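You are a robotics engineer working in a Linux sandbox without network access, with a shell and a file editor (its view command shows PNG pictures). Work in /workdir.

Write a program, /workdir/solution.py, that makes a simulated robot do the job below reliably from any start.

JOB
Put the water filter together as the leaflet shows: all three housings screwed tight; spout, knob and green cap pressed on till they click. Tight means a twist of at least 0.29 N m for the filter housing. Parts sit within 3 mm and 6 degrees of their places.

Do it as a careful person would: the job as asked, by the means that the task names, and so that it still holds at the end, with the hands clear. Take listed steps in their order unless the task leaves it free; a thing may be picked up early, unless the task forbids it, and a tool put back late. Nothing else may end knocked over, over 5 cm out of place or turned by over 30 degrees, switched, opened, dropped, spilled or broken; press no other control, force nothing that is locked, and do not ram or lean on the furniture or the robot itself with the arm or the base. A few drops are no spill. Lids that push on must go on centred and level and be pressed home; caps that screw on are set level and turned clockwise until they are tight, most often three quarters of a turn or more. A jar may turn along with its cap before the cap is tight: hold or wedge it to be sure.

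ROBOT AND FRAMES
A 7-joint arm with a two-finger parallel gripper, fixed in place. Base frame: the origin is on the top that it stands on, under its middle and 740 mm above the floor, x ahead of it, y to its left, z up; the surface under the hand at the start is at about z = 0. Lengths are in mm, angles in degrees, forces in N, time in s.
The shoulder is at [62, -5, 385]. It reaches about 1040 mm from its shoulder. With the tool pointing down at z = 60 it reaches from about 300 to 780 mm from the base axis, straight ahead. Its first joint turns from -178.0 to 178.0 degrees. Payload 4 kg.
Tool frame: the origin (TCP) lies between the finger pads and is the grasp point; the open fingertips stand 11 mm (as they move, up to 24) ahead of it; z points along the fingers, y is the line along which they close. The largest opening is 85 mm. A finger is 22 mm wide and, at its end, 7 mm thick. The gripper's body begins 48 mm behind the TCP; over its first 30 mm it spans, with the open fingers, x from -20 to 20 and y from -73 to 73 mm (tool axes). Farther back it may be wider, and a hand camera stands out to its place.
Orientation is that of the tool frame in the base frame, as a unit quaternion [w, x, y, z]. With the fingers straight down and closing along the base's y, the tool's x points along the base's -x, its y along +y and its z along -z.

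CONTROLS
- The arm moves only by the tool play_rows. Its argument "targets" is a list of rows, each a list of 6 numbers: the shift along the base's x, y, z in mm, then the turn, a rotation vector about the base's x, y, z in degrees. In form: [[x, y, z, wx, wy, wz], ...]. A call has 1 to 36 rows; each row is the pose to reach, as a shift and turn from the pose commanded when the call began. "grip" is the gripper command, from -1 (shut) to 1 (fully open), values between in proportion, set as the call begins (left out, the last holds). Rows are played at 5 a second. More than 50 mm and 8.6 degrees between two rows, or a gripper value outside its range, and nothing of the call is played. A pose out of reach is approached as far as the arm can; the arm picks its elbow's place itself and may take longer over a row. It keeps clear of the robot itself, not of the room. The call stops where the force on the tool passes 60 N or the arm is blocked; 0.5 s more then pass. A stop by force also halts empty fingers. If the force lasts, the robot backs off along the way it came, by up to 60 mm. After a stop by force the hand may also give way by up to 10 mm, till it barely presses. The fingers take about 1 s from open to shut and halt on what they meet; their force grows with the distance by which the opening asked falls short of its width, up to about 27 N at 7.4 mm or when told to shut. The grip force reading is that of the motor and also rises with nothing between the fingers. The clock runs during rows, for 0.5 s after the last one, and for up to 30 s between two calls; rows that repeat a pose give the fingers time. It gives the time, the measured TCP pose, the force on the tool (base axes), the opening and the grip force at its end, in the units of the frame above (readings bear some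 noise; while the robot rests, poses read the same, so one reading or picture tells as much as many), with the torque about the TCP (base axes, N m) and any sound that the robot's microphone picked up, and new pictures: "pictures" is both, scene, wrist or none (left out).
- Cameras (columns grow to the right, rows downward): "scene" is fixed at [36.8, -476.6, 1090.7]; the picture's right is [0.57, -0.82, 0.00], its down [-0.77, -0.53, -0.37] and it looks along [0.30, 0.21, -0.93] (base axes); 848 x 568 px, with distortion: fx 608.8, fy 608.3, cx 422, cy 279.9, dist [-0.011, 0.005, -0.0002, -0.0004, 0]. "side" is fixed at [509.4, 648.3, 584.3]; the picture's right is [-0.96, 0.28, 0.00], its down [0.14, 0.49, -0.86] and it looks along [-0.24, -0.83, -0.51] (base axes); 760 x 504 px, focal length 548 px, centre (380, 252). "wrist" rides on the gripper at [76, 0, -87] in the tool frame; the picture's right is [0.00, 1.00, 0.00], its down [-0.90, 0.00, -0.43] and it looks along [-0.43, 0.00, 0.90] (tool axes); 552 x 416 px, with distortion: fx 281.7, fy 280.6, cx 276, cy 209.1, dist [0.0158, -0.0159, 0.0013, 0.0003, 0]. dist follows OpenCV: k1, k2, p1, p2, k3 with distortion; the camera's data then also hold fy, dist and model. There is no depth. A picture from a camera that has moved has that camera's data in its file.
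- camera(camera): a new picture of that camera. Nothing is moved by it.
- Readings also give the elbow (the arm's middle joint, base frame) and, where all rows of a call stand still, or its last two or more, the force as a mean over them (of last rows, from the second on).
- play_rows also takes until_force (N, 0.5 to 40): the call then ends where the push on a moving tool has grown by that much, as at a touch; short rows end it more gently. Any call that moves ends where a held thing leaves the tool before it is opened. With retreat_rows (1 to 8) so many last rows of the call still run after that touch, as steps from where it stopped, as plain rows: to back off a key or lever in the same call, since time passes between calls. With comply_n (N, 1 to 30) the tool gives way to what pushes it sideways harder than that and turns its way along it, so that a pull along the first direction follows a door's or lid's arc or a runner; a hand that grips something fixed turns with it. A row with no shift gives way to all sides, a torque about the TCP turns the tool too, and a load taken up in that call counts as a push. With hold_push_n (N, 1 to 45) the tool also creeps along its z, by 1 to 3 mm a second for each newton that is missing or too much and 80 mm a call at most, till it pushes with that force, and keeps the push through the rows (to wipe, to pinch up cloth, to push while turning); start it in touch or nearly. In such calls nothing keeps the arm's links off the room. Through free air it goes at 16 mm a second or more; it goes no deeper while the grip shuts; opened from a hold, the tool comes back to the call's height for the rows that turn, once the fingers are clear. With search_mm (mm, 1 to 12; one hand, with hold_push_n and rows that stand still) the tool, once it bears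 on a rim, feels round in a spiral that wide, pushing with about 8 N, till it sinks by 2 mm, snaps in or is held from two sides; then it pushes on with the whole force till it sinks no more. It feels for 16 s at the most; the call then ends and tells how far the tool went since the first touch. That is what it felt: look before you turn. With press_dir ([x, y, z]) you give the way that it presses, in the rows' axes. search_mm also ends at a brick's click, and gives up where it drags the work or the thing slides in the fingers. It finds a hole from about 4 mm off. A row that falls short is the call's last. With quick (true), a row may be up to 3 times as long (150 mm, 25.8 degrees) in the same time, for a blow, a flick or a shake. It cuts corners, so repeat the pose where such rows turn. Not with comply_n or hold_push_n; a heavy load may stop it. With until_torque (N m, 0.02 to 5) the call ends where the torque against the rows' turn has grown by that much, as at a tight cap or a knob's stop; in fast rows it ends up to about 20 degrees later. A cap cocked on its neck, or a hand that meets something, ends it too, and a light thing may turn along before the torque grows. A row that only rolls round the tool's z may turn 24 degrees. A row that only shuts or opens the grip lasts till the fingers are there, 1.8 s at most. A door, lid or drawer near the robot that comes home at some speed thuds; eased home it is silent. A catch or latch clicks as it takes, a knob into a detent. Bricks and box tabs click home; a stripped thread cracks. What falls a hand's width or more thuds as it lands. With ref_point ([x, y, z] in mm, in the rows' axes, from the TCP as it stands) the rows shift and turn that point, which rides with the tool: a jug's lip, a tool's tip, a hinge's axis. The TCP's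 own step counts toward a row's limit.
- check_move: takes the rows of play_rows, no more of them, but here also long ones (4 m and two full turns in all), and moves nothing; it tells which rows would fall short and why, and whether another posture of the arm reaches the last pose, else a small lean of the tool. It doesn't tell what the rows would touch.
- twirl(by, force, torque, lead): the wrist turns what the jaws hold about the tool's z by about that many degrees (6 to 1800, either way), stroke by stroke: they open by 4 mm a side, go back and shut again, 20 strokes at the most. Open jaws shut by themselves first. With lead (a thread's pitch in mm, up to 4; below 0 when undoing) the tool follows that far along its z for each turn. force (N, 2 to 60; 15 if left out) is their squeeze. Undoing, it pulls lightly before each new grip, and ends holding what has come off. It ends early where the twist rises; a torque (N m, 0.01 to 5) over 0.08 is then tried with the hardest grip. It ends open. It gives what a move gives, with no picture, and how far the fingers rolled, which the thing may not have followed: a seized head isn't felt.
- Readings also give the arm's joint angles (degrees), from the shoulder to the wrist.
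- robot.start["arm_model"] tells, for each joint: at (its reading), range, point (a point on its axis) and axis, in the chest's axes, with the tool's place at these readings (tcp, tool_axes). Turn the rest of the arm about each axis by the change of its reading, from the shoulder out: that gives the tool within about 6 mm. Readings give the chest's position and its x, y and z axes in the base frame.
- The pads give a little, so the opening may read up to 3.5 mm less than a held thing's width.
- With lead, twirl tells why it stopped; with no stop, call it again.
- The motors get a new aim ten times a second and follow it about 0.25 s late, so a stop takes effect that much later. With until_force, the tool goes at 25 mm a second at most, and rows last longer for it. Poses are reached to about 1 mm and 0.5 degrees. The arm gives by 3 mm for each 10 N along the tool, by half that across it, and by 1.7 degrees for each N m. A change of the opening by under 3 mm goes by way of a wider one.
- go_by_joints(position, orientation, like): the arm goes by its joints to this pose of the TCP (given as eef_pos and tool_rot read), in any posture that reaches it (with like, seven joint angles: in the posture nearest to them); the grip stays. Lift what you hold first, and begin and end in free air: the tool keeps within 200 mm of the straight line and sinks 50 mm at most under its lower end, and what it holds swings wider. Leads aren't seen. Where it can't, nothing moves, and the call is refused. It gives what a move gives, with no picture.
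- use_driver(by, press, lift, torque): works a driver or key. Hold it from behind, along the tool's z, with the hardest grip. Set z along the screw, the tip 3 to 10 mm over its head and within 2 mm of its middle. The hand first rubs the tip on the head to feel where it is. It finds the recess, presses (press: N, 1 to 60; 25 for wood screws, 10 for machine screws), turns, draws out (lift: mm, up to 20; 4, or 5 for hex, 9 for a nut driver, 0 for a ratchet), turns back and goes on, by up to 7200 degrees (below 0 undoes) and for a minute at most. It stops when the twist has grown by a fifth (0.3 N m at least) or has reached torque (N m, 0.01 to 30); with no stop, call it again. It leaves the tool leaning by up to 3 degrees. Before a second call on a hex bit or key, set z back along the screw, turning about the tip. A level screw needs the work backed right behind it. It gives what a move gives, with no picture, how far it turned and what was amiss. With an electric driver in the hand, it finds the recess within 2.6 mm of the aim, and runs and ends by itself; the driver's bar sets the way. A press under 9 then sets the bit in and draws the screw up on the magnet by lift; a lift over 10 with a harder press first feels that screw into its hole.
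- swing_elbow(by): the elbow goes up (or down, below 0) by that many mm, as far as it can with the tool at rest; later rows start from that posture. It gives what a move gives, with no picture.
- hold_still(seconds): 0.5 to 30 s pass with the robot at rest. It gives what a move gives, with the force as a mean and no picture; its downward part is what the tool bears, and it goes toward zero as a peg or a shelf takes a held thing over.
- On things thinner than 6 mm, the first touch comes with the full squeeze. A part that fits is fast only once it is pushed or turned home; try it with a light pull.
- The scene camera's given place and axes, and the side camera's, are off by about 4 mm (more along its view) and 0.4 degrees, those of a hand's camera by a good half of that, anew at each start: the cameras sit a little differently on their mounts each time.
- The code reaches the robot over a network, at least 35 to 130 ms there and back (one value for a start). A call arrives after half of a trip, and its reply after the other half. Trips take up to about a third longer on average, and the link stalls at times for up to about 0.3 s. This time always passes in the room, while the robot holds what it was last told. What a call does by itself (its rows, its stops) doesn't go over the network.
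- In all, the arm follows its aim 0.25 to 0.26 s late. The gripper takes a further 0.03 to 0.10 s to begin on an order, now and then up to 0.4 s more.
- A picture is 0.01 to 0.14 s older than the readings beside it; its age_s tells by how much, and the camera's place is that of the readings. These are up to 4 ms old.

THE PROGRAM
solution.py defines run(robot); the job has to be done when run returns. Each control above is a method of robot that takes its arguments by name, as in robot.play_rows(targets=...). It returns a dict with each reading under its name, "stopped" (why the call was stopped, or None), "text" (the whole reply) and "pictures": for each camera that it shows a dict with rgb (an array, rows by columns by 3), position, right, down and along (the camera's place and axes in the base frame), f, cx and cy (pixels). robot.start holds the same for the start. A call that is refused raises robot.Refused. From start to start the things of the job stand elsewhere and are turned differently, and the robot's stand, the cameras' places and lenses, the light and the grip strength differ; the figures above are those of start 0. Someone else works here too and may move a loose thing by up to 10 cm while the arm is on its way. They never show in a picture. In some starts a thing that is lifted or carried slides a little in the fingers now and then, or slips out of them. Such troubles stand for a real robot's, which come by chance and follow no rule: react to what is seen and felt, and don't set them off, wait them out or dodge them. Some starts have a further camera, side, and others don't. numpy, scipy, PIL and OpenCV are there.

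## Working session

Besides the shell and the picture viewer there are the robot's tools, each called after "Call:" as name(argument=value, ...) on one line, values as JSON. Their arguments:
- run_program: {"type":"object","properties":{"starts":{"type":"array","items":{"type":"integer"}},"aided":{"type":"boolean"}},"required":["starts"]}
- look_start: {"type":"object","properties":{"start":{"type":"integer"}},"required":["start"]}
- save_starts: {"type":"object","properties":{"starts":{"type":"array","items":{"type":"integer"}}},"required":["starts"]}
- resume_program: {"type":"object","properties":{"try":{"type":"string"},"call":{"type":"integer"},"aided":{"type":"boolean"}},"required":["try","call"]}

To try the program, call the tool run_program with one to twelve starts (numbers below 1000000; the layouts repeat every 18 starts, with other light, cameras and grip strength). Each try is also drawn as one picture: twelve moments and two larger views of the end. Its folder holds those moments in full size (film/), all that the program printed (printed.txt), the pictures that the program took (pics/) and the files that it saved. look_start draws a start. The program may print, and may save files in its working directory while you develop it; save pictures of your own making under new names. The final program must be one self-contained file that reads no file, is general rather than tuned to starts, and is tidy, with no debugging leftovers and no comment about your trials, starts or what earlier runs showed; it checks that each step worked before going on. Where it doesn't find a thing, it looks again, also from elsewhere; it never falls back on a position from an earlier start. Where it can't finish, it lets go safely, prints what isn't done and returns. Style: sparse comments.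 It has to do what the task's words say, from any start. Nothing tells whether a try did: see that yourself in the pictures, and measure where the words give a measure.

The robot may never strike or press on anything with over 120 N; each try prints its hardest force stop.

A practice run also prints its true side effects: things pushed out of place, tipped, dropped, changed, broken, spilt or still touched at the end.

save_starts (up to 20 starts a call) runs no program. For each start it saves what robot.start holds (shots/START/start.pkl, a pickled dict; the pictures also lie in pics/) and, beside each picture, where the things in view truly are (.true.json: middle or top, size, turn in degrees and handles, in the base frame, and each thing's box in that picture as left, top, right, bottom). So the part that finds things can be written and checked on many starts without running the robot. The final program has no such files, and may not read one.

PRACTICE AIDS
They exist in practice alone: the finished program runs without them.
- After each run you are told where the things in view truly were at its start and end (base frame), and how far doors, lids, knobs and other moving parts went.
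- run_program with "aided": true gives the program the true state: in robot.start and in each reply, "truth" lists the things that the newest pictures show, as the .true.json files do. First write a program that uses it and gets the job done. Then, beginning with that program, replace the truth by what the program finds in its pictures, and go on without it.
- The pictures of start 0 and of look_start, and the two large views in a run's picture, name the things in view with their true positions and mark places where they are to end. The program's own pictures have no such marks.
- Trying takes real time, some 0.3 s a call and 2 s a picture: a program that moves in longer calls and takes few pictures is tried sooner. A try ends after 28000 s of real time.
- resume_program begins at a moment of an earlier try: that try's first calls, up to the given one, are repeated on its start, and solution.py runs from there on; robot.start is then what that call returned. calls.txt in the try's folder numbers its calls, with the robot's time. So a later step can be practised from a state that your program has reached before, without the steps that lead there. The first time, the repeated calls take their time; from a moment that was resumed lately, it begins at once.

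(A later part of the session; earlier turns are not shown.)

```bash
cd /workdir && grep -n "def \|^class " src/*.py
```

```text
src/10_head.py:15:class Trouble(Exception):
src/10_head.py:19:class NoWay(Trouble):
src/10_head.py:23:class Hopeless(Exception):
src/10_head.py:29:def unit(v):
src/10_head.py:33:def shift(x=0.0, y=0.0, z=0.0):
src/10_head.py:39:def turn(axis, angle=1.0):
src/10_head.py:45:def apply(T, points):
src/10_head.py:49:def inv(T):
src/10_head.py:53:def rotvec(R):
src/10_head.py:57:def wrap(angle):
src/10_head.py:61:def heading(v):
src/10_head.py:65:def angle_between(a, b):
src/10_head.py:69:def lean_of(T):
src/10_head.py:73:def pointing(yaw, tilt=0.0):
src/10_head.py:78:def between(A, B, step=45.0, step_angle=8.0):
src/20_arm.py:5:class Solid:
src/20_arm.py:8:    def __init__(self, T, low, high):
src/20_arm.py:15:    def at(self, T):
src/20_arm.py:20:    def distance(self, points):
src/20_arm.py:27:    def hides(self, points, eye):
src/20_arm.py:40:def circle(radius, z=0.0, n=48):
src/20_arm.py:45:def post(T, radius, low, high):
src/20_arm.py:53:def fingertip(gap):
src/20_arm.py:58:def hand_spheres(gap, care=1.0):
src/20_arm.py:74:def hand_solids(T, gap):
src/20_arm.py:86:def room_to_spare(spheres, poses, solids):
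src/20_arm.py:93:def least_distance(points, radii, solids):
src/20_arm.py:104:class Arm:
src/20_arm.py:108:    def __init__(self, start):
src/20_arm.py:123:    def forward(self, q):
src/20_arm.py:138:    def elbow_up(self, T):
src/20_arm.py:155:    def solve(self, T, seed=None):
src/20_arm.py:171:    def room(self, q, solids):
src/30_motion.py:5:class Mover:
src/30_motion.py:8:    def __init__(self, robot):
src/30_motion.py:18:    def note(self, reply):
src/30_motion.py:28:    def play(self, poses, opening=None, **options):
src/30_motion.py:44:    def follow(self, poses, **options):
src/30_motion.py:49:    def line(self, T, step=30.0, **options):
src/30_motion.py:52:    def rise(self, height, step=20.0):
src/30_motion.py:55:    def grip(self, opening):
src/30_motion.py:58:    def touch(self, T, force, step):
src/30_motion.py:63:    def settle(self, T, within=0.5):
src/30_motion.py:72:    def swing(self, T, posture):
src/30_motion.py:86:    def routes(self, goal, posture):
src/30_motion.py:102:    def plan(self, goal, posture, spheres, solids):
src/30_motion.py:106:        def room(q):
src/30_motion.py:109:        def lack(route):
src/30_motion.py:137:    def travel(self, goal, posture, spheres, solids):
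src/30_motion.py:144:def joint_way(postures, step):
src/40_room.py:5:def furniture(F):
src/50_view.py:8:def camera_pose(picture):
src/50_view.py:14:class View:
src/50_view.py:17:    def __init__(self, picture, hand=()):
src/50_view.py:27:    def eye(self):
src/50_view.py:30:    def project(self, points, T=None):
src/50_view.py:42:    def sees(self, points, solids=()):
src/50_view.py:57:    def sample(self, pixels):
src/50_view.py:63:    def tints(self, rgb):
src/50_view.py:69:def ramp(x, low, high):
src/50_view.py:79:def contrast(step, channel):
src/50_view.py:84:class Hull:
src/50_view.py:87:    def __init__(self, cloud, channel):
src/50_view.py:90:    def outline(self, view, T):
src/50_view.py:102:class Disc:
src/50_view.py:105:    def __init__(self, middle, radius, channel, facing=1):
src/50_view.py:109:    def outline(self, view, T):
src/50_view.py:115:class Tube:
src/50_view.py:118:    def __init__(self, line, radius, channel):
src/50_view.py:121:    def outline(self, view, T):
src/50_view.py:129:class Shape:
src/50_view.py:132:    def __init__(self, pieces, cores=(), depth=4.0, colour=None):
src/50_view.py:135:    def outlines(self, view, T, solids):
src/50_view.py:143:def likeness(views, shape, T, offsets, solids):
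src/50_view.py:162:def find_edges(view, pixels, normals, channel, reach):
src/50_view.py:174:def moved(p):
src/50_view.py:178:class Fit:
src/50_view.py:186:    def __init__(self, views, shape, T, leeway, solids=(), axes=None, reaches=(7, 4, 2.5, 2)):
src/50_view.py:192:        def misses(p):
src/60_parts.py:5:def drum(radius, low, high, rounding=1.0):
src/60_parts.py:10:def rounded_box(length, width, radius, levels):
src/60_parts.py:16:def grey(u, v):
src/60_parts.py:20:def blue(u, v, w):
src/60_parts.py:24:class Kind(Shape):
src/60_parts.py:32:    def __init__(self, name, pieces, colour, drums, mark, falls, grips, depth=4.0):
src/60_parts.py:42:def cartridge(name, channel, colour):
src/70_scene.py:9:class Part:
src/70_scene.py:12:    def __init__(self, kind, T, lost=False):
src/70_scene.py:18:    def middle(self):
src/70_scene.py:22:    def leans(self):
src/70_scene.py:25:    def solids(self):
src/70_scene.py:28:    def failures(self, poses):
src/70_scene.py:34:def grid(xs, ys, step, z=0.0):
src/70_scene.py:39:def row_of_three(view, plane, channel, radius, others, spacing, solids=()):
src/70_scene.py:62:def grounded(kind, T, point):
src/70_scene.py:67:def resting(kind, lean):
src/70_scene.py:78:def flipped(kind, T):
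src/70_scene.py:82:def hollowness(T, views):
src/70_scene.py:90:def sweep(views, shape, poses, spots, solids, count, size=30):
src/70_scene.py:104:class Scene:
src/70_scene.py:107:    def __init__(self, room):
src/70_scene.py:111:    def floors(self):
src/70_scene.py:114:    def fixtures(self, but=None):
src/70_scene.py:121:    def others(self, but):
src/70_scene.py:124:    def neighbours(self, part):
src/70_scene.py:129:    def solids(self, but=None):
src/70_scene.py:132:    def screens(self, but=None):
src/70_scene.py:137:    def move_base(self, T):
src/70_scene.py:143:    def on_floor(self, spots):
src/70_scene.py:149:    def counter(self, step):
src/70_scene.py:152:    def around(self, point, reach, step):
src/70_scene.py:156:    def crowding(self, spots, part, foot):
src/70_scene.py:164:    def free_spot(self, part, foot, away=None):
src/70_scene.py:172:    def spout_stand(self):
src/70_scene.py:177:    def has_room(self, part, T):
src/70_scene.py:183:    def shows(self, part, views):
src/70_scene.py:188:    def place_room(self, views):
src/70_scene.py:194:    def judge(self, part, views, T, leeway, reaches=(4, 2.5, 2)):
src/70_scene.py:201:    def candidates(self, part, views, spots):
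src/70_scene.py:224:    def propped(self, part, views, T):
src/70_scene.py:244:def is_there(views, shape, T, screens):
src/70_scene.py:249:def find_box(views, shape, spots, yaws, screens, flips=(0, 180)):
src/80_look.py:10:class Looker(Mover):
src/80_look.py:13:    def __init__(self, robot):
src/80_look.py:20:    def picture(self):
src/80_look.py:31:    def spheres(self):
src/80_look.py:35:    def obstacles(self):
src/80_look.py:39:    def go(self, goal, posture):
src/80_look.py:42:    def look(self, point, distance, along=-Z, yaw=None):
src/80_look.py:66:    def look_round(self, point, distance, slant, turns=(0, -110), first=None):
src/80_look.py:72:    def find_room(self):
src/80_look.py:88:    def overview(self, x=110, distance=450):
src/80_look.py:95:    def find_furnishings(self, views):
src/80_look.py:108:    def calibrate(self, views):
src/80_look.py:122:    def survey(self):
src/80_look.py:140:    def gather(self, views):
src/80_look.py:150:    def measure_base(self, x=0.0):
src/80_look.py:169:    def inspect(self, part, perches=()):
src/80_look.py:190:    def right_way_up(self, part, T, views):
src/80_look.py:206:    def find_again(self, part):
src/80_look.py:234:    def doubt(self, part, views):
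src/80_look.py:242:    def review(self):
src/90_job.py:10:class Handler(Looker):
src/90_job.py:13:    def ease(self, poses, width, opening, rise, but):
src/90_job.py:39:    def plan_grasp(self, part, goals, entry):
src/90_job.py:70:    def above(self, T, posture, height):
src/90_job.py:74:    def gripping(self, kind):
src/90_job.py:77:    def take_hold(self, part, grasp):
src/90_job.py:108:    def draw_out(self):
src/90_job.py:112:        def room(d, spheres):
src/90_job.py:119:    def pick(self, part, grasp):
src/90_job.py:131:    def measure_hold(self, view):
src/90_job.py:158:    def carry(self, goals, height, slack=0):
src/90_job.py:172:    def lower(self, T, force, beyond, step):
src/90_job.py:178:    def lead_in(self, T, entry):
src/90_job.py:189:    def release(self):
src/90_job.py:198:    def rests(self, part, *turns, away=None):
src/90_job.py:206:    def beds(self, part):
src/90_job.py:216:    def set_down(self, goals):
src/90_job.py:229:    def move(self, part, goals):
src/90_job.py:238:    def drag(self, part):
src/90_job.py:263:    def rearrange(self, part):
src/90_job.py:272:    def put_aside(self):
src/90_job.py:283:class Seat:
src/90_job.py:286:    def __init__(self, kind, x, y, z, entry, push=0, clicks=False, sink=0):
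src/90_job.py:290:    def goals(self, base):
src/90_job.py:293:    def home(self, base):
src/90_job.py:296:    def perches(self, base):
src/90_job.py:311:def upright_over(T, yaw):
src/90_job.py:317:class Fitter(Handler):
src/90_job.py:320:    def open_seats(self):
src/90_job.py:324:    def base_has_moved(self, seat, view):
src/90_job.py:330:    def press(self, seat, T):
src/90_job.py:339:    def poke(self, seat):
src/90_job.py:349:    def press_on(self, seat, T):
src/90_job.py:354:    def set_on_neck(self, T):
src/90_job.py:361:    def screw_down(self, part, seat):
src/90_job.py:382:    def twirl(self, part, **options):
src/90_job.py:388:    def insert(self, seat):
src/90_job.py:410:    def finish(self, part, seat):
src/90_job.py:427:    def sits(self, part, views):
src/90_job.py:439:    def on_seat(self, part):
src/90_job.py:444:    def look_for(self, part):
src/90_job.py:459:    def elbow_room(self, shifts):
src/90_job.py:465:    def slide_base(self):
src/90_job.py:471:        def meets(d, solids):
src/90_job.py:490:    def drag_base(self, d):
src/90_job.py:504:    def advance(self, seat):
src/90_job.py:539:    def turn_away(self):
src/90_job.py:545:    def recover(self):
src/90_job.py:558:    def work(self):
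src/90_job.py:576:    def let_go(self):
src/90_job.py:586:    def withdraw(self):
src/90_job.py:592:def run(robot):
```

```bash
cd /workdir && cat src/60_parts.py src/70_scene.py
```

```text
# ---------------------------------------------------------------- the parts

def drum(radius, low, high, rounding=1.0):
    edge = rounding * np.array([(0, 1), (0.3, 0.3), (1, 0)])
    return np.vstack([circle(radius - inset, z, 36) for inset, depth in edge for z in (low + depth, high - depth)])


def rounded_box(length, width, radius, levels):
    """Points round a box with round corners; levels are pairs of a height and an inset."""
    rims = [apply(turn(Z, 7.5), circle(radius - inset, z, 24)) for z, inset in levels]
    return np.vstack([rim + np.sign(rim) * [length / 2 - radius, width / 2 - radius, 0] for rim in rims])


def grey(u, v):
    return ramp(np.hypot(u, v), 0.3, 0.18)


def blue(u, v, w):
    return ramp(v - u, 0.25, 0.45)


class Kind(Shape):
    """A kind of part, in a frame at its foot.

    drums: radius, foot and top of the cylinders that it fills; mark: a point that shows its colour when it stands;
    falls: the leans at which it can rest after a fall; grips: a height on its axis, how far the fingertips pass it
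    and, for a grip with the corner of the pads, how far that point is from their middle.
    """

    def __init__(self, name, pieces, colour, drums, mark, falls, grips, depth=4.0):
        super().__init__(pieces, [post(HERE, r - 2, low + 1.5, high - 4) for r, low, high in drums], depth, colour)
        self.name, self.mark, self.falls, self.grips = name, np.array(mark, float), falls, grips
        self.blocks = [post(HERE, *size) for size in drums]
        self.radius, self.height = max(size[0] for size in drums), max(size[2] for size in drums)
        self.width, self.doubt, self.leans = 2 * self.radius, 0.15, (0,)
        self.points = np.vstack([circle(r, z, 12) for r, low, high in drums
                                 for z in np.linspace(low, high, int((high - low) / 20) + 2)])


def cartridge(name, channel, colour):
    return Kind(f'{name} cartridge',
                [Hull(drum(18, 0, 90.2, 0.5), channel), Disc((0, 0, 90.2), 6.6, DARK), Disc((0, 0, 0), 6.6, DARK, -1)],
                colour, [(17.5, 0, 92)], (12, 0, 92), (0, 90), [(70, 10), (58, 8), (80, 8), (34, 8), (12, 8)])


CAP = Kind('vent cap', [Hull(drum(8.4, 0, 14.8), GREEN)], lambda u, v, w: ramp(-u - v, 0.3, 0.55),
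           [(9, 0, 14.5)], (0, 0, 8), (0, 90), [(9, 5), (9.5, 3), (9.5, 1), (5, 3), (8, 4, 6)], 3.5)
KNOB = Kind('knob', [Hull(drum(13, 0.5, 18), ANY), Disc((0, 0, 18), 12.3, ANY), Disc((0, 0, 0), 12.6, ANY, -1)],
            lambda u, v, w: grey(u, v), [(13, 0, 20)], (0, 0, 11), (0, 90),
            [(11, 7), (12, 4), (14, 2), (7, 4), (10, 4, 6)])
RING = Kind('ring', [Tube(circle(26.4, 2), 2, RED)], lambda u, v, w: ramp(u + v, 0.12, 0.3),
            [(29, 0, 4)], (0, 27, 2), (0, 25, 55, 78), [(2, 4), (2, 1.5), (2, 1.5, 8.5)], 2.0)
RING.cores = []
SEDIMENT = cartridge('sediment', ANY, lambda u, v, w: grey(u, v) * ramp(w, -0.6, -0.3))
CARBON = cartridge('carbon', DARK, lambda u, v, w: grey(u / 1.5, v / 1.5) * ramp(w, -0.4, -0.7))
MINERAL = cartridge('mineral', ORANGE, lambda u, v, w: ramp(u - v, 0.7, 0.95))
CARTRIDGES = (SEDIMENT, CARBON, MINERAL)
STOPPER = Kind('stopper', [Hull(drum(12.5, 6, 16.1, 1.5), BLUE), Hull(drum(5.7, 0, 6.5), BLUE)], blue,
               [(13, 6.5, 16.5), (5.7, 0, 8)], (0, 0, 11.5), (0, 41, 90, 180),
               [(11.5, 3.5), (12.5, 2), (13, 0.5), (11, 3.5, 7)])
STOPPER.leans = (0, 41)
HOUSING = Kind('housing', [Hull(drum(28.4, 98, 116.2, 1.4), BLUE), Hull(drum(28.6, 0, 21.5), BLUE)], blue,
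               [(29, 0, 119)], (0, 0, 112), (0, 90, 180), [(110, 11), (88, 11), (12, 11)], 2.5)
HOUSING.cores = [post(HERE, 27, 99.5, 114.5)]

SPOUT_LINE = np.array([(0, 0, z) for z in np.arange(34, 105, 2.5)]
                      + [(30 - 30 * np.cos(a), 0, 105 + 30 * np.sin(a)) for a in np.linspace(0, np.pi, 36)]
                      + [(60, 0, z) for z in np.arange(102.5, 90, -2.5)])
SPOUT = Kind('spout', [Tube(SPOUT_LINE, 5.1, ANY), Hull(drum(10.5, 0, 30), ANY)], None,
             [(10.5, 0, 30), (5.5, 30, 112)], (0, 0, 15), (90, -90), [(102, 10), (78, 3), (58, 4), (44, 4)], 3.0)
SPOUT.blocks += [Solid(HERE, (0, -5.5, 105), (65, 5.5, 141)), post(shift(60), 6, 88, 110)]
SPOUT.cores += [Solid(shift(*point), (-3, -3, -3), (3, 3, 3)) for point in SPOUT_LINE[32::3]]
SPOUT.points = np.vstack([SPOUT.points, SPOUT_LINE[28::5]])
SPOUT.height, SPOUT.width = 141, 10.5
SEDIMENT.doubt = KNOB.doubt = SPOUT.doubt = 0.35

NECKS = [(-108, 14), (-22, 14), (64, 14)]
DECK = 40.0
NECK = Kind('neck', [Disc((0, 0, 12.2), 20.4, DARK)], None, [(25.5, 0, 12)], (0, 0, 12), (0,), [(9, 5), (9, 2.5)])
NECK.cores = []
BASE = Shape([Hull(rounded_box(310, 130, 7.5, [(0, 5), (2.2, 2.2), (7.5, 0), (32.5, 0), (35.4, 0.6), (37.8, 2.2),
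                                               (39.4, 4.6), (40, 7.4)]), PALE)]
             + [Disc((*neck, 52), 20.4, DARK) for neck in NECKS], depth=5.0)
BASE_BLOCKS = [Solid(HERE, (-155, -65, 0), (155, 65, DECK)), Solid(HERE, (-114, 60, 10), (-102, 85, 30)),
               post(shift(126, 30), 5, DECK, 58), post(shift(122, -36), 3, DECK, 50),
               post(shift(-65, -44), 5, DECK, 49),
               *(post(shift(*neck), *size) for neck in NECKS for size in ((24.5, DECK, 52), (5.5, DECK, 58)))]

TRAY = Shape([Hull(rounded_box(311.5, 251.5, 18, [(0, 12), (10, 0), (12, 1)]), PALE)], depth=5.0)
TRAY_FLOOR = Solid(HERE, (-150, -120, 0), (150, 120, 4))
TRAY_RIMS = [Solid(turn(Z, yaw), (x - 8, -y, 0), (x, y, 13))
             for yaw, x, y in ((0, 156, 126), (180, 156, 126), (90, 126, 156), (270, 126, 156))]
RAILS = [Solid(HERE, (x - 2.5, -113, 0), (x + 2.5, 113, 12)) for x in (-116.5, -92.5)]
RACK = shift(-104.5)


# ---------------------------------------------------------------- finding things

ANY_WAY = (3, 3, 2, 5, 5, 10)
MOUNT = (2, 2, 3.5, 0.3, 0.3, 0.3)


class Part:
    """A part: lost while it is not where it was thought to be, upset once it may lie in any way."""

    def __init__(self, kind, T, lost=False):
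        self.kind, self.T, self.seat = kind, T, None
        self.lost, self.upset, self.turned = lost, False, 0
        self.failed_grasps = []

    @property
    def middle(self):
        return apply(self.T, Z * self.kind.height / 2)

    @property
    def leans(self):
        return self.kind.falls if self.upset else self.kind.leans

    def solids(self):
        return [block.at(self.T) for block in self.kind.blocks]

    def failures(self, poses):
        """How often a grasp much like each of the tool poses has failed."""
        return sum(((poses[:, :3, :3] * T[:3, :3]).sum((1, 2)) > 1 + 2 * np.cos(np.radians(25)))
                   & (np.linalg.norm(poses[:, :3, 3] - T[:3, 3], axis=1) < 20) for T in self.failed_grasps)


def grid(xs, ys, step, z=0.0):
    x, y = np.meshgrid(np.arange(*xs, step), np.arange(*ys, step))
    return np.stack([x, y, np.full(x.shape, float(z))], -1)


def row_of_three(view, plane, channel, radius, others, spacing, solids=()):
    """The middle of the best row of three circles that stand out from the other radii, its y along the row."""
    step = np.linalg.norm(plane[0, 1] - plane[0, 0])
    rgb = view.sample(view.project(plane))
    image = contrast(rgb, channel) / (rgb.mean(-1) + 15)
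    distance = np.linalg.norm(grid((-40, 40.1), (-40, 40.1), step), axis=-1)
    bands = [np.float32(np.abs(distance - r) < 2) for r in (radius, *others)]
    means = [cv2.filter2D(image, -1, band / band.sum()) for band in bands]
    response = (means[0] - np.max(means[1:], 0)) * view.sees(plane, solids)
    near = cv2.dilate(response, np.ones((3, 3)))
    rows, columns = np.nonzero((response == cv2.dilate(response, np.ones((15, 15)))) & (response > 0.03))
    if not len(rows):
        return 0.0, HERE
    ways = np.round(circle(spacing / step, 0, 360)[:180]).astype(int)
    score = np.min([near[np.clip(rows[:, None] + s * ways[:, 1], 0, len(near) - 1),
                         np.clip(columns[:, None] + s * ways[:, 0], 0, near.shape[1] - 1)] for s in (-1, 0, 1)], 0)
    k = score.max(1).argmax()
    way = ways[score[k] >= score[k].max() - 0.01]
    way = (way * np.sign(way @ way[0])[:, None]).mean(0)
    along = way[0] * (plane[0, 1] - plane[0, 0]) + way[1] * (plane[1, 0] - plane[0, 0])
    return score[k].max(), shift(*plane[rows[k], columns[k], :2]) @ turn(Z, heading(along) - 90)


def grounded(kind, T, point):
    """A part turned like T, with that point of it over the origin and its lowest one at height 0."""
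    return shift(*-apply(T, point)[:2], -apply(T, kind.points)[:, 2].min()) @ T


def resting(kind, lean):
    """The poses in which a part can rest at that lean, and the point over the origin that shows its colour."""
    mark = kind.mark if lean == 0 or kind is RING else kind.pieces[0].cloud.mean(0)
    period = 180 if kind in (CAP, *CARTRIDGES) else 360
    yaws = [0] if lean % 180 == 0 else np.arange(0, period, min(15, 600 / kind.height))
    poses = [grounded(kind, turn(Z, yaw) @ turn(X, lean), mark) for yaw in yaws]
    if kind is RING and lean == 0:
        poses = [shift(z=height) @ poses[0] for height in (4, 0, 8)]
    return poses, apply(poses[0], mark)


def flipped(kind, T):
    return T @ shift(z=kind.pieces[0].cloud[:, 2].max()) @ turn(X, 180)


def hollowness(T, views):
    """How much darker the middle of a small part's foot looks than its rim."""
    middle, rim = apply(T, circle(1.5, 0, 4)), apply(T, circle(7.2, 0, 16))
    facing = [view for view in views if unit(view.eye - T[:3, 3]) @ T[:3, 2] < -0.3 and view.sees(middle).all()]
    return max((1 - view.sample(view.project(middle)).mean() / np.median(view.sample(view.project(rim)).mean(1))
                for view in facing), default=0.42)


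def sweep(views, shape, poses, spots, solids, count, size=30):
    """The best few places among the poses, shifted to each of the spots."""
    cells, found = {}, []
    for spot, key in zip(spots, (spots - spots.min(0, initial=1e3)) // size):
        cells.setdefault(tuple(key), []).append(spot)
    for cell in map(np.array, cells.values()):
        middle = cell.mean(0)
        near = [view for view in views if view.sees(apply(shift(*middle) @ poses[0], shape.pieces[0].cloud[::7])).any()]
        for T in poses:
            scores = likeness(near, shape, shift(*middle) @ T, cell - middle, solids)
            found.append((scores.max(), shift(*cell[scores.argmax()]) @ T))
    return sorted(found, key=lambda entry: -entry[0])[:count]


class Scene:
    """What is known of the counter."""

    def __init__(self, room):
        self.room, self.trays, self.parts = room, [], []
        self.base = self.stand = None

    def floors(self):
        return [TRAY_FLOOR.at(T) for T in self.trays] + [furniture(self.room)['counter']]

    def fixtures(self, but=None):
        solids = [solid for name, solid in furniture(self.room).items() if name != 'counter']
        solids += [rim.at(T) for T in self.trays for rim in TRAY_RIMS]
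        solids += [rail.at(T) for T in self.trays[:1] for rail in RAILS]
        solids += [] if self.stand is None else [post(self.stand, 5.5, 0, 22)]
        return solids + ([] if self.base is None or but is BASE else [block.at(self.base) for block in BASE_BLOCKS])

    def others(self, but):
        return [part for part in self.parts if part is not but and not part.lost]

    def neighbours(self, part):
        """The loose parts close to this one, the nearest first."""
        loose = sorted(self.others(part), key=lambda other: np.linalg.norm(other.middle - part.middle))
        return [other for other in loose if not other.seat and np.linalg.norm(other.middle - part.middle) < 160]

    def solids(self, but=None):
        return self.fixtures(but) + [solid for part in self.others(but) for solid in part.solids()]

    def screens(self, but=None):
        """What may hide a part."""
        return ROBOT_BODY + self.fixtures(but) + [solid for part in self.others(but) if part.kind is not RING
                                                  for solid in part.solids()]

    def move_base(self, T):
        for part in self.parts:
            if part.seat:
                part.T = T @ inv(self.base) @ part.T
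        self.base = T

    def on_floor(self, spots):
        spots = spots * [1, 1, 0]
        for floor in self.floors()[:-1] + ([] if self.base is None else [BASE_BLOCKS[0].at(self.base)]):
            spots[floor.distance(spots + Z) < 0, 2] = 2 * floor.half[2]
        return spots

    def counter(self, step):
        return self.on_floor(apply(self.room, grid((-330, 470), (-1010, 360), step).reshape(-1, 3)))

    def around(self, point, reach, step):
        spots = grid((-reach, reach + 0.1), (-reach, reach + 0.1), step).reshape(-1, 3)
        return self.on_floor(point + spots[np.linalg.norm(spots, axis=1) <= reach])

    def crowding(self, spots, part, foot):
        """How cramped each of the spots is for a part, and how awkward its distance from the robot's foot."""
        cost = 0.5 * np.maximum(np.abs(np.linalg.norm((spots - foot)[:, :2], axis=1) - 450) - 70, 0)
        for height, room, weight in ((10, 85, 2), (220, 240, 0.5)):
            least = np.min([solid.distance(spots + height * Z) for solid in self.solids(part) + ROBOT_BODY], 0)
            cost += weight * np.maximum(room - least, 0)
        return cost

    def free_spot(self, part, foot, away=None):
        """A roomy place near the part, if need be away from another."""
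        spots = self.on_floor(apply(self.room, grid((-120, 230), (-850, 100), 15).reshape(-1, 3)))
        cost = self.crowding(spots, part, foot) + 0.1 * np.linalg.norm(spots - part.middle, axis=1)
        if away:
            cost += 0.6 * np.maximum(200 - np.linalg.norm(spots - away.middle, axis=1), 0)
        return spots[cost.argmin()]

    def spout_stand(self):
        """Where the spout is kept, on a peg in the second tray."""
        flip = 180 * (self.trays[1][:3, 0] @ self.room[:3, 0] < 0)
        return self.trays[1] @ turn(Z, flip) @ shift(-20.3, 46.8, 3) @ turn(Z, -90) @ turn(Y, 1.5)

    def has_room(self, part, T):
        hollow, middle = part.kind is RING, apply(T, Z * part.kind.height / 2)
        points = np.vstack([apply(T, part.kind.points)] + ([] if hollow else [middle]))
        return all(solid.distance(points).min() > -4 for solid in self.solids(part)) and all(
            np.linalg.norm(other.middle - middle) > 10 for other in self.others(part) if other.kind is RING or not hollow)

    def shows(self, part, views):
        """Tells whether the views leave it likely that the part is where it was."""
        fit = Fit(views, part.kind, part.T, (2, 2, 0), self.screens(part), shift(*part.middle))
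        return fit.seen < 0.55 or fit.score > 0.3

    def place_room(self, views):
        fit = Fit(views, TRAY, self.room @ inv(RACK), (10, 10, 0, 0, 0, 4), ROBOT_BODY, reaches=(12, 8, 4, 2))
        if found := is_there(views, TRAY, fit.T, ROBOT_BODY):
            self.room, self.trays[:1] = fit.T @ RACK, [fit.T]
        return found

    def judge(self, part, views, T, leeway, reaches=(4, 2.5, 2)):
        """Fits the part from T. The worth of the fit tells how much that is like it."""
        kind, screens = part.kind, self.screens(part)
        fit = Fit(views, kind, T, leeway, screens, shift(*apply(T, Z * kind.height / 2)), reaches)
        fit.worth = fit.score * likeness(views, kind, fit.T, np.zeros((1, 3)), screens)[0]
        return fit

    def candidates(self, part, views, spots):
        """Fits of the likeliest places for a part, the best first."""
        kind, screens, found = part.kind, self.screens(part), []
        for lean in part.leans:
            poses, mark = resting(kind, lean)
            marks = spots + mark
            good = np.ones(len(spots), bool)
            if kind.colour:
                seen = np.array([view.sees(marks) for view in views])
                shown = np.array([kind.colour(*view.tints(view.sample(view.project(marks)))) > 0.5 for view in views])
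                good = (seen & shown).any(0)
                seen = np.array([view.sees(marks[good], screens) for view in views])
                good[good] = (seen & shown[:, good]).sum(0) > (0 if kind is RING else 0.55) * seen.sum(0)
            for solid in self.solids(part) + ROBOT_BODY:
                near = good & (solid.distance(marks) < kind.radius + kind.height)
                if len(poses) == 1:
                    good[near] = solid.distance(spots[near, None] + apply(poses[0], kind.points)).min(1) > -4
                good[near] &= solid.distance(marks[near]) > -4 * (kind is RING)
            found += sweep(views, kind, poses, spots[good], screens, 8)
        fits = [self.judge(part, views, T, (3, 3, 0) if abs(T[2, 2]) > 0.99 and kind is not RING else ANY_WAY)
                for _, T in sorted(found, key=lambda entry: -entry[0])[:12]]
        return sorted((fit for fit in fits if self.has_room(part, fit.T)), key=lambda fit: -fit.worth)

    def propped(self, part, views, T):
        """The best fit near T of a part that may lean against something."""
        kind, reach, pivot = part.kind, 20, shift(z=part.kind.height / 2)
        if kind is SPOUT and lean_of(T) < 45:
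            reach, pivot = 6, HERE
            turns = [turn(Z, yaw) @ turn(Y, lean) for yaw in range(0, 360, 6) for lean in (0, 2.5, 5)]
        elif kind is SPOUT:
            reach, angles = 9, range(-12, 13, 4)
            turns = [T @ turn(X, a) @ turn(Y, b) @ turn(Z, 1.5 * c) for a in angles for b in (-4, 0, 4) for c in angles]
        else:
            step = min(22.5, 1100 / max(kind.height, 3.2 * kind.radius))
            turns = [turn(Z, yaw) @ turn(X, lean) for lean in np.arange(0, 180.1, step)
                     for yaw in np.arange(0, 360, step / (np.sin(np.radians(lean)) + 0.01))]
        poses = [shift(*-R[:3, 3]) @ R @ inv(pivot) for R in turns]
        steps = np.linspace(-reach, reach, 11 if reach > 10 else 5)
        spots = (T @ pivot)[:3, 3] + np.stack(np.meshgrid(steps, steps, steps), -1).reshape(-1, 3)
        found = sweep(views, kind, poses, spots, self.screens(part), 8, 100)
        return max((self.judge(part, views, T, ANY_WAY, (7, 4, 2.5, 2)) for _, T in found), key=lambda fit: fit.worth)


def is_there(views, shape, T, screens):
    """Tells whether a tray or the base is at about T, however the camera sits on the hand."""
    return Fit(views, shape, T, (6, 6, 0, 0, 0, 3, *MOUNT), screens).score > 0.6


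def find_box(views, shape, spots, yaws, screens, flips=(0, 180)):
    """The best fit of a tray or the base with its middle at one of the spots."""
    places = sweep(views, Shape(shape.pieces[:1], depth=5), [turn(Z, yaw) for yaw in yaws], spots, screens, 3, 100)
    return max((Fit(views, shape, T @ turn(Z, flip), (6, 6, 0, 0, 0, 3), screens) for _, T in places for flip in flips),
               key=lambda fit: fit.score)
```

```bash
cd /workdir && cat src/80_look.py; cat dev/rec.py dev/back.py dev/rings.py
```

```text
# ---------------------------------------------------------------- looking

CAMERA = shift(75.6, 0, -87.2) @ turn(Y, -25.48) @ turn(Z, 90)
SIGHT = unit(np.array([-0.26, 0, 0.966]))
WANTED = 3 * [HOUSING] + [MINERAL, CARBON] + 3 * [STOPPER] + [CAP, SEDIMENT, KNOB]


class Looker(Mover):
    """Takes the pictures from which the scene is known."""

    def __init__(self, robot):
        super().__init__(robot)
        self.scene = None
        self.mount = HERE
        self.offsets = []
        self.held, self.hold = None, HERE

    def picture(self):
        picture = self.robot.camera(camera='wrist')['pictures']['wrist']
        self.pose = camera_pose(picture) @ inv(CAMERA)
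        self.offsets.append(self.reply['eef_pos'] - self.pose[:3, 3])
        self.bias = np.median(self.offsets, 0)
        if self.held:
            self.held.T = self.pose @ self.hold
        view = View(picture, hand_solids(self.pose, self.gap))
        view.T = view.T @ self.mount
        return view

    def spheres(self):
        load = apply(self.hold, self.held.kind.points) if self.held else np.zeros((0, 3))
        return np.vstack([hand_spheres(self.gap), np.c_[load, np.full((len(load), 2), 3)]])

    def obstacles(self):
        last_seen = [solid for part in self.scene.parts if part.lost for solid in part.solids()]
        return self.scene.solids(self.held) + self.scene.floors() + last_seen

    def go(self, goal, posture):
        self.travel(goal, posture, self.spheres(), self.obstacles())

    def look(self, point, distance, along=-Z, yaw=None):
        """A picture of the point from about that far, as nearly along that way as the arm can take it."""
        turns = np.array([turn(Z, a) @ turn(X, side) @ pointing(0, tilt) for a in range(-180, 180, 15)
                          for tilt in (-30, -15, 0, 15, 30, 45) for side in (0, 20, -20, 35, -35)])
        cost = np.degrees(np.arccos(np.clip(turns[:, :3, :3] @ SIGHT @ unit(along), -1, 1)))
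        if yaw is not None:
            cost += np.abs(wrap(heading(-turns[:, :3, 0]) - yaw)) / 3
        solids, spheres = self.obstacles(), self.spheres()
        screens = [solid for solid in self.scene.screens(self.held) if solid.distance(point) > 12]
        for farther in (1, 1.3, 1.7):
            poses = shift(*point) @ turns @ shift(*-(CAMERA[:3, 3] + SIGHT * distance * farther))
            postures, spare = self.arm.solve(poses)
            good = spare > 0
            good[good] = np.minimum(room_to_spare(spheres, poses[good], solids + ROBOT_BODY),
                                    self.arm.room(postures[good], solids)) > 15
            order = (cost + 0.1 * np.abs(postures - self.joints).max(1)).argsort()
            for k in order[good[order]][:60]:
                eye = apply(poses[k], CAMERA[:3, 3])
                if not any(solid.hides(point + circle(12, 0, 6), eye).any() for solid in screens):
                    with contextlib.suppress(NoWay):
                        self.go(poses[k], postures[k])
                        return [self.picture()]
        return []

    def look_round(self, point, distance, slant, turns=(0, -110), first=None):
        """Pictures of the point from several sides."""
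        first = heading(self.aim[:3, 3] - point) if first is None else first
        ways = [apply(turn(Z, first + yaw), (-slant, 0, -1)) for yaw in turns]
        return [view for way in ways for view in self.look(point, distance, way, heading(way))]

    def find_room(self):
        """Finds the rack of rings, which tells where the trays, the walls and the leaflet are."""
        views = [View(picture) for name, picture in self.robot.start['pictures'].items() if name != 'wrist']
        plane, foot = grid((-500, 900), (-900, 900), 2, 14), self.arm.foot * [1, 1, 0]
        for azimuth in (min(heading(self.aim[:3, 3] - foot), 60), 20, 55, -20, 75):
            T = shift(*foot) @ turn(Z, azimuth) @ shift(300, 0, 330) @ pointing(90)
            self.swing(T, self.arm.solve(T)[0][0])
            views += [self.picture(), View(self.robot.camera(camera='scene')['pictures']['scene'])]
            score, room = max((row_of_three(view, plane, RED, 27, (19, 35), 81, ROBOT_BODY) for view in views),
                              key=lambda row: row[0])
            if score > 0.15:
                self.scene = Scene(room if apply(inv(room), foot)[0] < 0 else room @ turn(Z, 180))
                return
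            views = []
        raise Hopeless('the rings were not found')

    def overview(self, x=110, distance=450):
        room = self.scene.room
        ys = sorted((50, -150, -340, -560, -780), key=lambda y: y * (apply(inv(room), self.aim[:3, 3])[1] < -365 or -1))
        yaws = heading(room[:3, 1]) + np.array([0, 180])
        return [view for y in ys for view in self.look(apply(room, (x, y, 0)), distance, yaw=min(
            yaws, key=lambda yaw: abs(wrap(yaw - heading(-self.aim[:3, 0])))))]

    def find_furnishings(self, views):
        scene = self.scene
        if not scene.place_room(views):
            return False
        areas = (BASE, (-20, 220), (-440, -240), 90), (TRAY, (20, 190), (-780, -580), 20)
        base, tray = (find_box(views, shape, apply(scene.room, grid(xs, ys, 6).reshape(-1, 3)),
                               heading(scene.room[:3, 0]) + np.arange(-yaw, yaw + 1, 4), scene.screens(BASE))
                      for shape, xs, ys, yaw in areas)
        if not (is_there(views, BASE, base.T, ROBOT_BODY) and is_there(views, TRAY, tray.T, ROBOT_BODY)):
            return False
        scene.base, scene.trays[1:] = base.T, [tray.T]
        return True

    def calibrate(self, views):
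        """Measures the base from several sides, and with it how the camera sits on the hand."""
        scene, first = self.scene, heading(-self.aim[:3, 0])
        for x, yaw in ((70, 0), (0, 180), (-70, 90), (0, -90)):
            views += self.look(apply(scene.base, (x, 0, DECK)), 270, yaw=first + yaw)
        fit = Fit(views, BASE, scene.base, (8, 8, 0, 0, 0, 4, *MOUNT), ROBOT_BODY)
        if fit.score < 0.6:
            raise Hopeless('the base could not be measured')
        scene.base, self.mount = fit.T, self.mount @ fit.mount
        for view in views:
            view.T = view.T @ fit.mount
        scene.place_room(views)
        scene.trays[1] = Fit(views, TRAY, scene.trays[1], (5, 5, 0, 0, 0, 2), scene.screens()).T

    def survey(self):
        self.find_room()
        views = self.overview()
        if not self.find_furnishings(views):
            views += self.overview(30, 400)
            if not self.find_furnishings(views):
                raise Hopeless('the base and the trays were not found')
        self.calibrate(views)
        scene = self.scene
        scene.stand = scene.spout_stand()
        scene.parts = [Part(RING, scene.room @ shift(0, y, 12)) for y in (-81, 0, 81)] + [Part(SPOUT, scene.stand)]
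        scene.parts += [Part(kind, scene.trays[kind in (HOUSING, CAP, KNOB)], lost=True) for kind in WANTED]
        for x in (0, 230, None):
            self.gather(views)
            if x is None or not any(part.lost for part in scene.parts):
                return
            views = views + self.overview(x, 380)

    def gather(self, views):
        """Gives the lost parts the places at which the views show them."""
        scene, fits = self.scene, {}
        for part in [part for part in scene.parts if part.lost]:
            if part.kind not in fits:
                fits[part.kind] = scene.candidates(part, views, scene.counter(3.5))
            for fit in fits[part.kind]:
                if part.lost and fit.worth > part.kind.doubt and scene.has_room(part, fit.T):
                    part.T, part.lost = fit.T, False

    def measure_base(self, x=0.0):
        """Measures the base anew, and looks for it if it has been moved."""
        scene = self.scene
        point = apply(scene.base, (x, 0, DECK))
        views = self.look_round(point, 290, 0.35, (0, 180), heading(scene.base[:3, 1]))
        fit = Fit(views, BASE, scene.base, (5, 5, 0, 0, 0, 3), scene.screens(BASE), reaches=(10, 6, 3, 2))
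        self.debug('base', None, fit, views)
        if fit.score < 0.55:
            wide = views + self.look_round(point, 450, 0.2)
            spots = scene.base[:3, 3] + grid((-120, 121), (-120, 121), 6).reshape(-1, 3)
            fit = find_box(wide, BASE, spots, heading(scene.base[:3, 0]) + np.arange(-44, 45, 4), ROBOT_BODY, (0,))
            if fit.score < 0.4:
                raise Trouble('the base was not found')
            scene.move_base(fit.T)
            views = self.look_round(apply(scene.base, (x, 0, DECK)), 290, 0.35, (0, 180), heading(scene.base[:3, 1]))
            fit = Fit(views, BASE, scene.base, (5, 5, 0, 0, 0, 3), scene.screens(BASE))
        scene.move_base(fit.T)
        return views

    def inspect(self, part, perches=()):
        """Looks closely at how a part lies, on a floor or at one of the perches. Tells whether it is there."""
        kind, scene = part.kind, self.scene
        first = heading(part.T[:3, 0]) + 55 if kind is SPOUT else None
        part.lost = False
        views = self.look_round(part.middle, 175 + 0.5 * kind.height, 0.75, (0, -90, 180, 90), first)
        fit = max((scene.judge(part, views, T, ANY_WAY, (10, 6, 3, 2)) for T in [part.T, *perches]),
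                  key=lambda fit: fit.worth)
        if views and kind is not SPOUT:
            spots = scene.around(part.middle, 12 + max(kind.height / 2, *kind.mark[:2]), 2)
            fit = next((new for new in scene.candidates(part, views, spots) if new.worth > fit.worth - 0.15), fit)
        if views and (kind is SPOUT or part.upset and fit.worth < 0.6):
            new = scene.propped(part, views, part.T if kind is SPOUT else fit.T)
            if new.worth > max(fit.worth + 0.1 * (kind is not SPOUT), 0.35) and scene.has_room(part, new.T):
                fit = new
        self.debug('inspect', part, fit, views)
        part.lost = fit.worth < kind.doubt
        if not part.lost:
            part.T = self.right_way_up(part, fit.T, views)
        return not part.lost

    def right_way_up(self, part, T, views):
        """Tells the ends of a part apart by the height of its head, by its hole, or else by how it lay before."""
        kind, other = part.kind, flipped(part.kind, T)
        if kind is RING:
            T = T if T[2, 2] > 0 else T @ shift(z=4) @ turn(X, 180)
            spot = self.scene.on_floor(T[None, :3, 3])[0]
            return shift(*spot) if lean_of(T) < 3 and T[2, 3] - spot[2] < 3 else T
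        if kind is STOPPER and abs(T[2, 2]) > 0.95:
            head = apply(T, [11 * Z])
            low = (head - self.scene.on_floor(head))[0, 2] < 8
            return T @ shift(z=22) @ turn(X, 180) if low == (T[2, 2] > 0) else T
        if kind in (CAP, KNOB) and part.upset:
            self.say(f'hole {hollowness(T, views):.2f} {hollowness(other, views):.2f}')
            return other if hollowness(other, views) > hollowness(T, views) else T
        return other if kind in CARTRIDGES and T[:3, 2] @ (part.T[:3, 2] + 2 * Z) < 0 else T

    def find_again(self, part):
        """Looks for a lost part near where it was, then all over the counter."""
        scene, kind = self.scene, part.kind
        last, refuted = part.T, []
        place = part.middle * [1, 1, 0]
        self.measure_base()
        views = self.look_round(place, 340, 0.3, (0, 120))
        for other in scene.others(part):
            self.doubt(other, views)
        for stage, reach in enumerate((130, 200) if kind is SPOUT else (130, 300, None, None)):
            if stage == 1:
                part.upset, refuted = True, []
                views += self.look_round(place, 480, 0.4, (0, 120, 240))
            elif stage:
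                views += self.overview(200 * (stage - 2), 420)
            spots = scene.around(place, reach, 3) if reach else scene.counter(3.5)
            for rank, fit in enumerate(scene.candidates(part, views, spots)[:4]):
                toppled = kind in CARTRIDGES and lean_of(fit.T) > 45  # Its foot is then the end that went less far.
                part.T = flipped(kind, fit.T) if toppled and (fit.T - last)[:2, 3] @ fit.T[:2, 2] < -45 else fit.T
                self.debug('again', part, fit, views)
                likely = fit.worth > 0.6 * kind.doubt or rank == 0 and part.upset
                if likely and all(np.linalg.norm(part.middle - p) > 15 for p in refuted):
                    refuted.append(part.middle)
                    if self.inspect(part):
                        return
        part.T = last
        raise Hopeless(f'the {kind.name} was not found')

    def doubt(self, part, views):
        """Takes a part for lost if the views do not show it, nor, for a fitted one, a closer look."""
        scene = self.scene
        if scene.shows(part, views) or part.seat and scene.shows(part, self.look_round(part.middle, 230, 0.5)):
            return
        self.say(f'DOUBT {part.kind.name}')
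        part.lost, part.upset, part.seat = True, part.upset or bool(part.seat), None

    def review(self):
        """Sees that what has been fitted is still on the base."""
        views = self.measure_base()
        for part in self.scene.parts:
            if part.seat:
                self.doubt(part, views)
from dev.data import *
ALL = {k.name: k for k in KINDS.values()}
def load(d):
    calls = [l.split() for l in open(d + '/calls.txt')]
    cams = [int(c[0]) for c in calls if c[3] == 'camera']
    fs = sorted((f for f in glob.glob(d + '/pics/*.png') if not os.path.basename(f).startswith('000')), key=lambda f: int(os.path.basename(f).split('_')[0]))
    files = dict(zip(cams, fs)); R = pickle.load(open(d + '/records.pkl', 'rb'))
    for r in R: r['files'] = files; r['dir'] = d; r['kind'] = ALL.get(r['name'], BASE)
    return R
def views(r):
    out = []
    for n, T, gap, tool in r['views']:
        v = V(r['files'][n], gap, tool); v.T = T; v.gap = gap; out.append(v)
    return out
def scene(r):
    room, trays, base, parts = r['scene']; sc = Scene(room); sc.trays, sc.base = trays, base
    sc.parts = [Part(ALL[n], T) for n, T, _ in parts]; me = [p for p, q in zip(sc.parts, parts) if q[2]]
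    return sc, (me[0] if me else None)
def recs(pat, tag=None, name=None):
    return [r for d in sorted(glob.glob(pat)) for r in load(d) if (tag is None or r['tag'] == tag) and (name is None or name in r['name'])]

KINDS = {k.name: k for k in (CAP, KNOB, RING, *CARTRIDGES, STOPPER, HOUSING, SPOUT)}
def restore(s, path, done):
    st = pickle.load(open(path, 'rb'))
    s.mount, s.offsets, s.bias = st['mount'], st['offsets'], st['bias']
    sc = s.scene = Scene(st['room']); sc.trays, sc.base, sc.stand = st['trays'], st['base'], st['stand']
    sc.parts = [Part(KINDS[n], T, lost) for n, T, lost in st['parts']]
    for seat in SEATS[:done]:
        p = next(p for p in sc.parts if p.kind is seat.kind and not p.seat); p.seat, p.T = seat, seat.home(sc.base)
    return next(p for p in sc.parts if p.kind is SEATS[done].kind and not p.seat)

class Test(Dev):
    """puts each ring in an awkward place before it is fitted"""
    staged = set()
    def open_seats(s):
        return [t for t in super().open_seats() if t.kind is RING]
    def scenario(s, k, rng):
        sc = s.scene
        def leaning(T, lean, off):
            G = grounded(RING, turn(X, lean), Z * 2)
            return [T @ shift(y=-off - 26.4 * np.cos(np.radians(lean))) @ G @ turn(Z, a) for a in (90, -90)]
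        def level(P): return [shift(*P) @ turn(Z, a) for a in range(0, 360, 30)]
        if k in (0, 5):
            return 'rim', level(apply(sc.trays[0], (rng.uniform(-40, 90), -124 + rng.choice([-1, 1]) * rng.uniform(4, 20), 17)))
        if k == 1:
            return 'cartridge', [G for p in sc.parts if p.kind in CARTRIDGES and not p.lost for a in range(0, 360, 30)
                                 for G in leaning(shift(*p.T[:3, 3]) @ turn(Z, a) @ shift(rng.uniform(-10, 10)), 74, 24)]
        if k == 2:
            return 'base side', [G for x in (-60, 0, 60, 110) for a in (0, 180) for G in leaning(sc.base @ turn(Z, a) @ shift(x), 68, 65 + 10)]
        if k == 3:
            a = rng.uniform(0, 6.28); r = rng.uniform(14, 45); n = NECKS[2]
            return 'neck', level(apply(sc.base, (n[0] + r * np.cos(a), n[1] + r * np.sin(a), 64)))
        return 'rails', level(apply(sc.trays[0], (-92 + rng.uniform(8, 24), rng.uniform(-70, -40), 17)))
    def advance(s, seat):
        rings = [p for p in s.scene.parts if p.kind is RING and not p.seat]
        rings = [p for p in rings if p not in s.staged]
        if not rings or any(p.lost for p in s.scene.parts):
            return super().advance(seat)
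        s.staged.add(rings[0])
        seed = int(abs(s.scene.base[0, 3]) * 7 + abs(s.scene.base[1, 3])); rng = np.random.default_rng(seed + len(s.staged))
        k = [(1, 2, 3), (1, 0, 4), (1, 3, 0)][seed % 3][len(s.staged) - 1]
        name, goals = s.scenario(k, rng); goals = np.array(goals); part = rings[0]
        grasp = s.plan_grasp(part, shift(z=3) @ goals, 15)
        print('STAGE', name, bool(grasp))
        if not grasp: return
        s.pick(part, grasp)
        T, _ = s.carry(goals, 38, 3)
        s.lower(T, 3, 4 * (k in (1, 2)), 2); s.release(); s.picture()
        c = part.middle; t = min((t for t in s.robot.truth if 'ring' in t['name']), key=lambda t: np.linalg.norm(t['centre'] - c))
        print('STAGED', name, s.robot.n, t['centre'], 'tilt', t['tilt'])
        part.lost = part.upset = True
    def finish(s, part, seat):
        super().finish(part, seat); print('DONE ring', s.robot.n)
    def review(s): pass
```

```bash
cd /workdir && ls runs/054_start10816 runs/054_start10816/pics | head -80; tail -60 runs/054_start10816/log.txt
```

```text
runs/054_start10816:
calls.txt
film
film.png
log.txt
pics
printed.txt
records.pkl
solution.py

runs/054_start10816/pics:
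000_scene.json
000_scene.png
000_side.json
000_side.png
000_wrist.json
000_wrist.png
003_wrist.json
003_wrist.png
004_scene.json
004_scene.png
006_wrist.json
006_wrist.png
009_wrist.json
009_wrist.png
011_wrist.json
011_wrist.png
013_wrist.json
013_wrist.png
016_wrist.json
016_wrist.png
019_wrist.json
019_wrist.png
022_wrist.json
022_wrist.png
025_wrist.json
025_wrist.png
028_wrist.json
028_wrist.png
032_wrist.json
032_wrist.png
050_wrist.json
050_wrist.png
052_wrist.json
052_wrist.png
057_wrist.json
057_wrist.png
062_wrist.json
062_wrist.png
065_wrist.json
065_wrist.png
069_wrist.json
069_wrist.png
071_wrist.json
071_wrist.png
074_wrist.json
074_wrist.png
077_wrist.json
077_wrist.png
079_wrist.json
079_wrist.png
082_wrist.json
082_wrist.png
084_wrist.json
084_wrist.png
086_wrist.json
086_wrist.png
089_wrist.json
089_wrist.png
093_wrist.json
093_wrist.png
096_wrist.json
096_wrist.png
099_wrist.json
099_wrist.png
102_wrist.json
102_wrist.png
106_wrist.json
106_wrist.png
110_wrist.json
survey 64.7 mount [-0.4 -0.1  5.4] [ 0.17  0.16 -0.06] bias [ 0.4 -0.7 -0. ] missing []
STAGE cartridge True
   hover ring [24] score 0.77 seen 1.0 p [-1. -1.  0.  0.  0.  0.] lean 0  err [-0.5  0.2  0. ] true tilt 0
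   32 112.7 lowered 3: [ 0.3  0.3 -2.1] gap 63.4 F [ 0.  -0.2  0.9] stop
   33 114.3 shut firm True flat True hold [-1.  0. 17.] tilt 30 cost 82 gap 57.3 F [-0.5 -0.5  2.2] 
   held ring [38] score 0.83 seen 1.0 p [ 0.4 -0.1 -1.3  1.3 -1.4  0. ] lean 78 same 0.60 err [-0.   0.4 -0.2] true tilt 74
   38 121.8 SLID [-0.9  0.3  1. ] gap 57.3 F [-0.5 -0.1  0.5] 
   held ring [40] score 0.85 seen 1.0 p [ 0.4  0.  -0.  -0.   0.7  0. ] lean 76 same 0.85 err [-0.5  0.5 -0.2] true tilt 69
   41 129.0 lowered 3: [-0.5 -0.1 -2.9] gap 57.0 F [ 1.4 -0.6  0.5] 
STAGED cartridge 44 [696.0, 297.0, 31.0] tilt 67
RING 44 131.5
   base base [48, 50] score 0.96 seen 2.0 p [-0.3  0.   0.   0.   0.  -0. ] lean 0 
Giving up, as the ring was not found. Not fitted: ring, ring, ring
```

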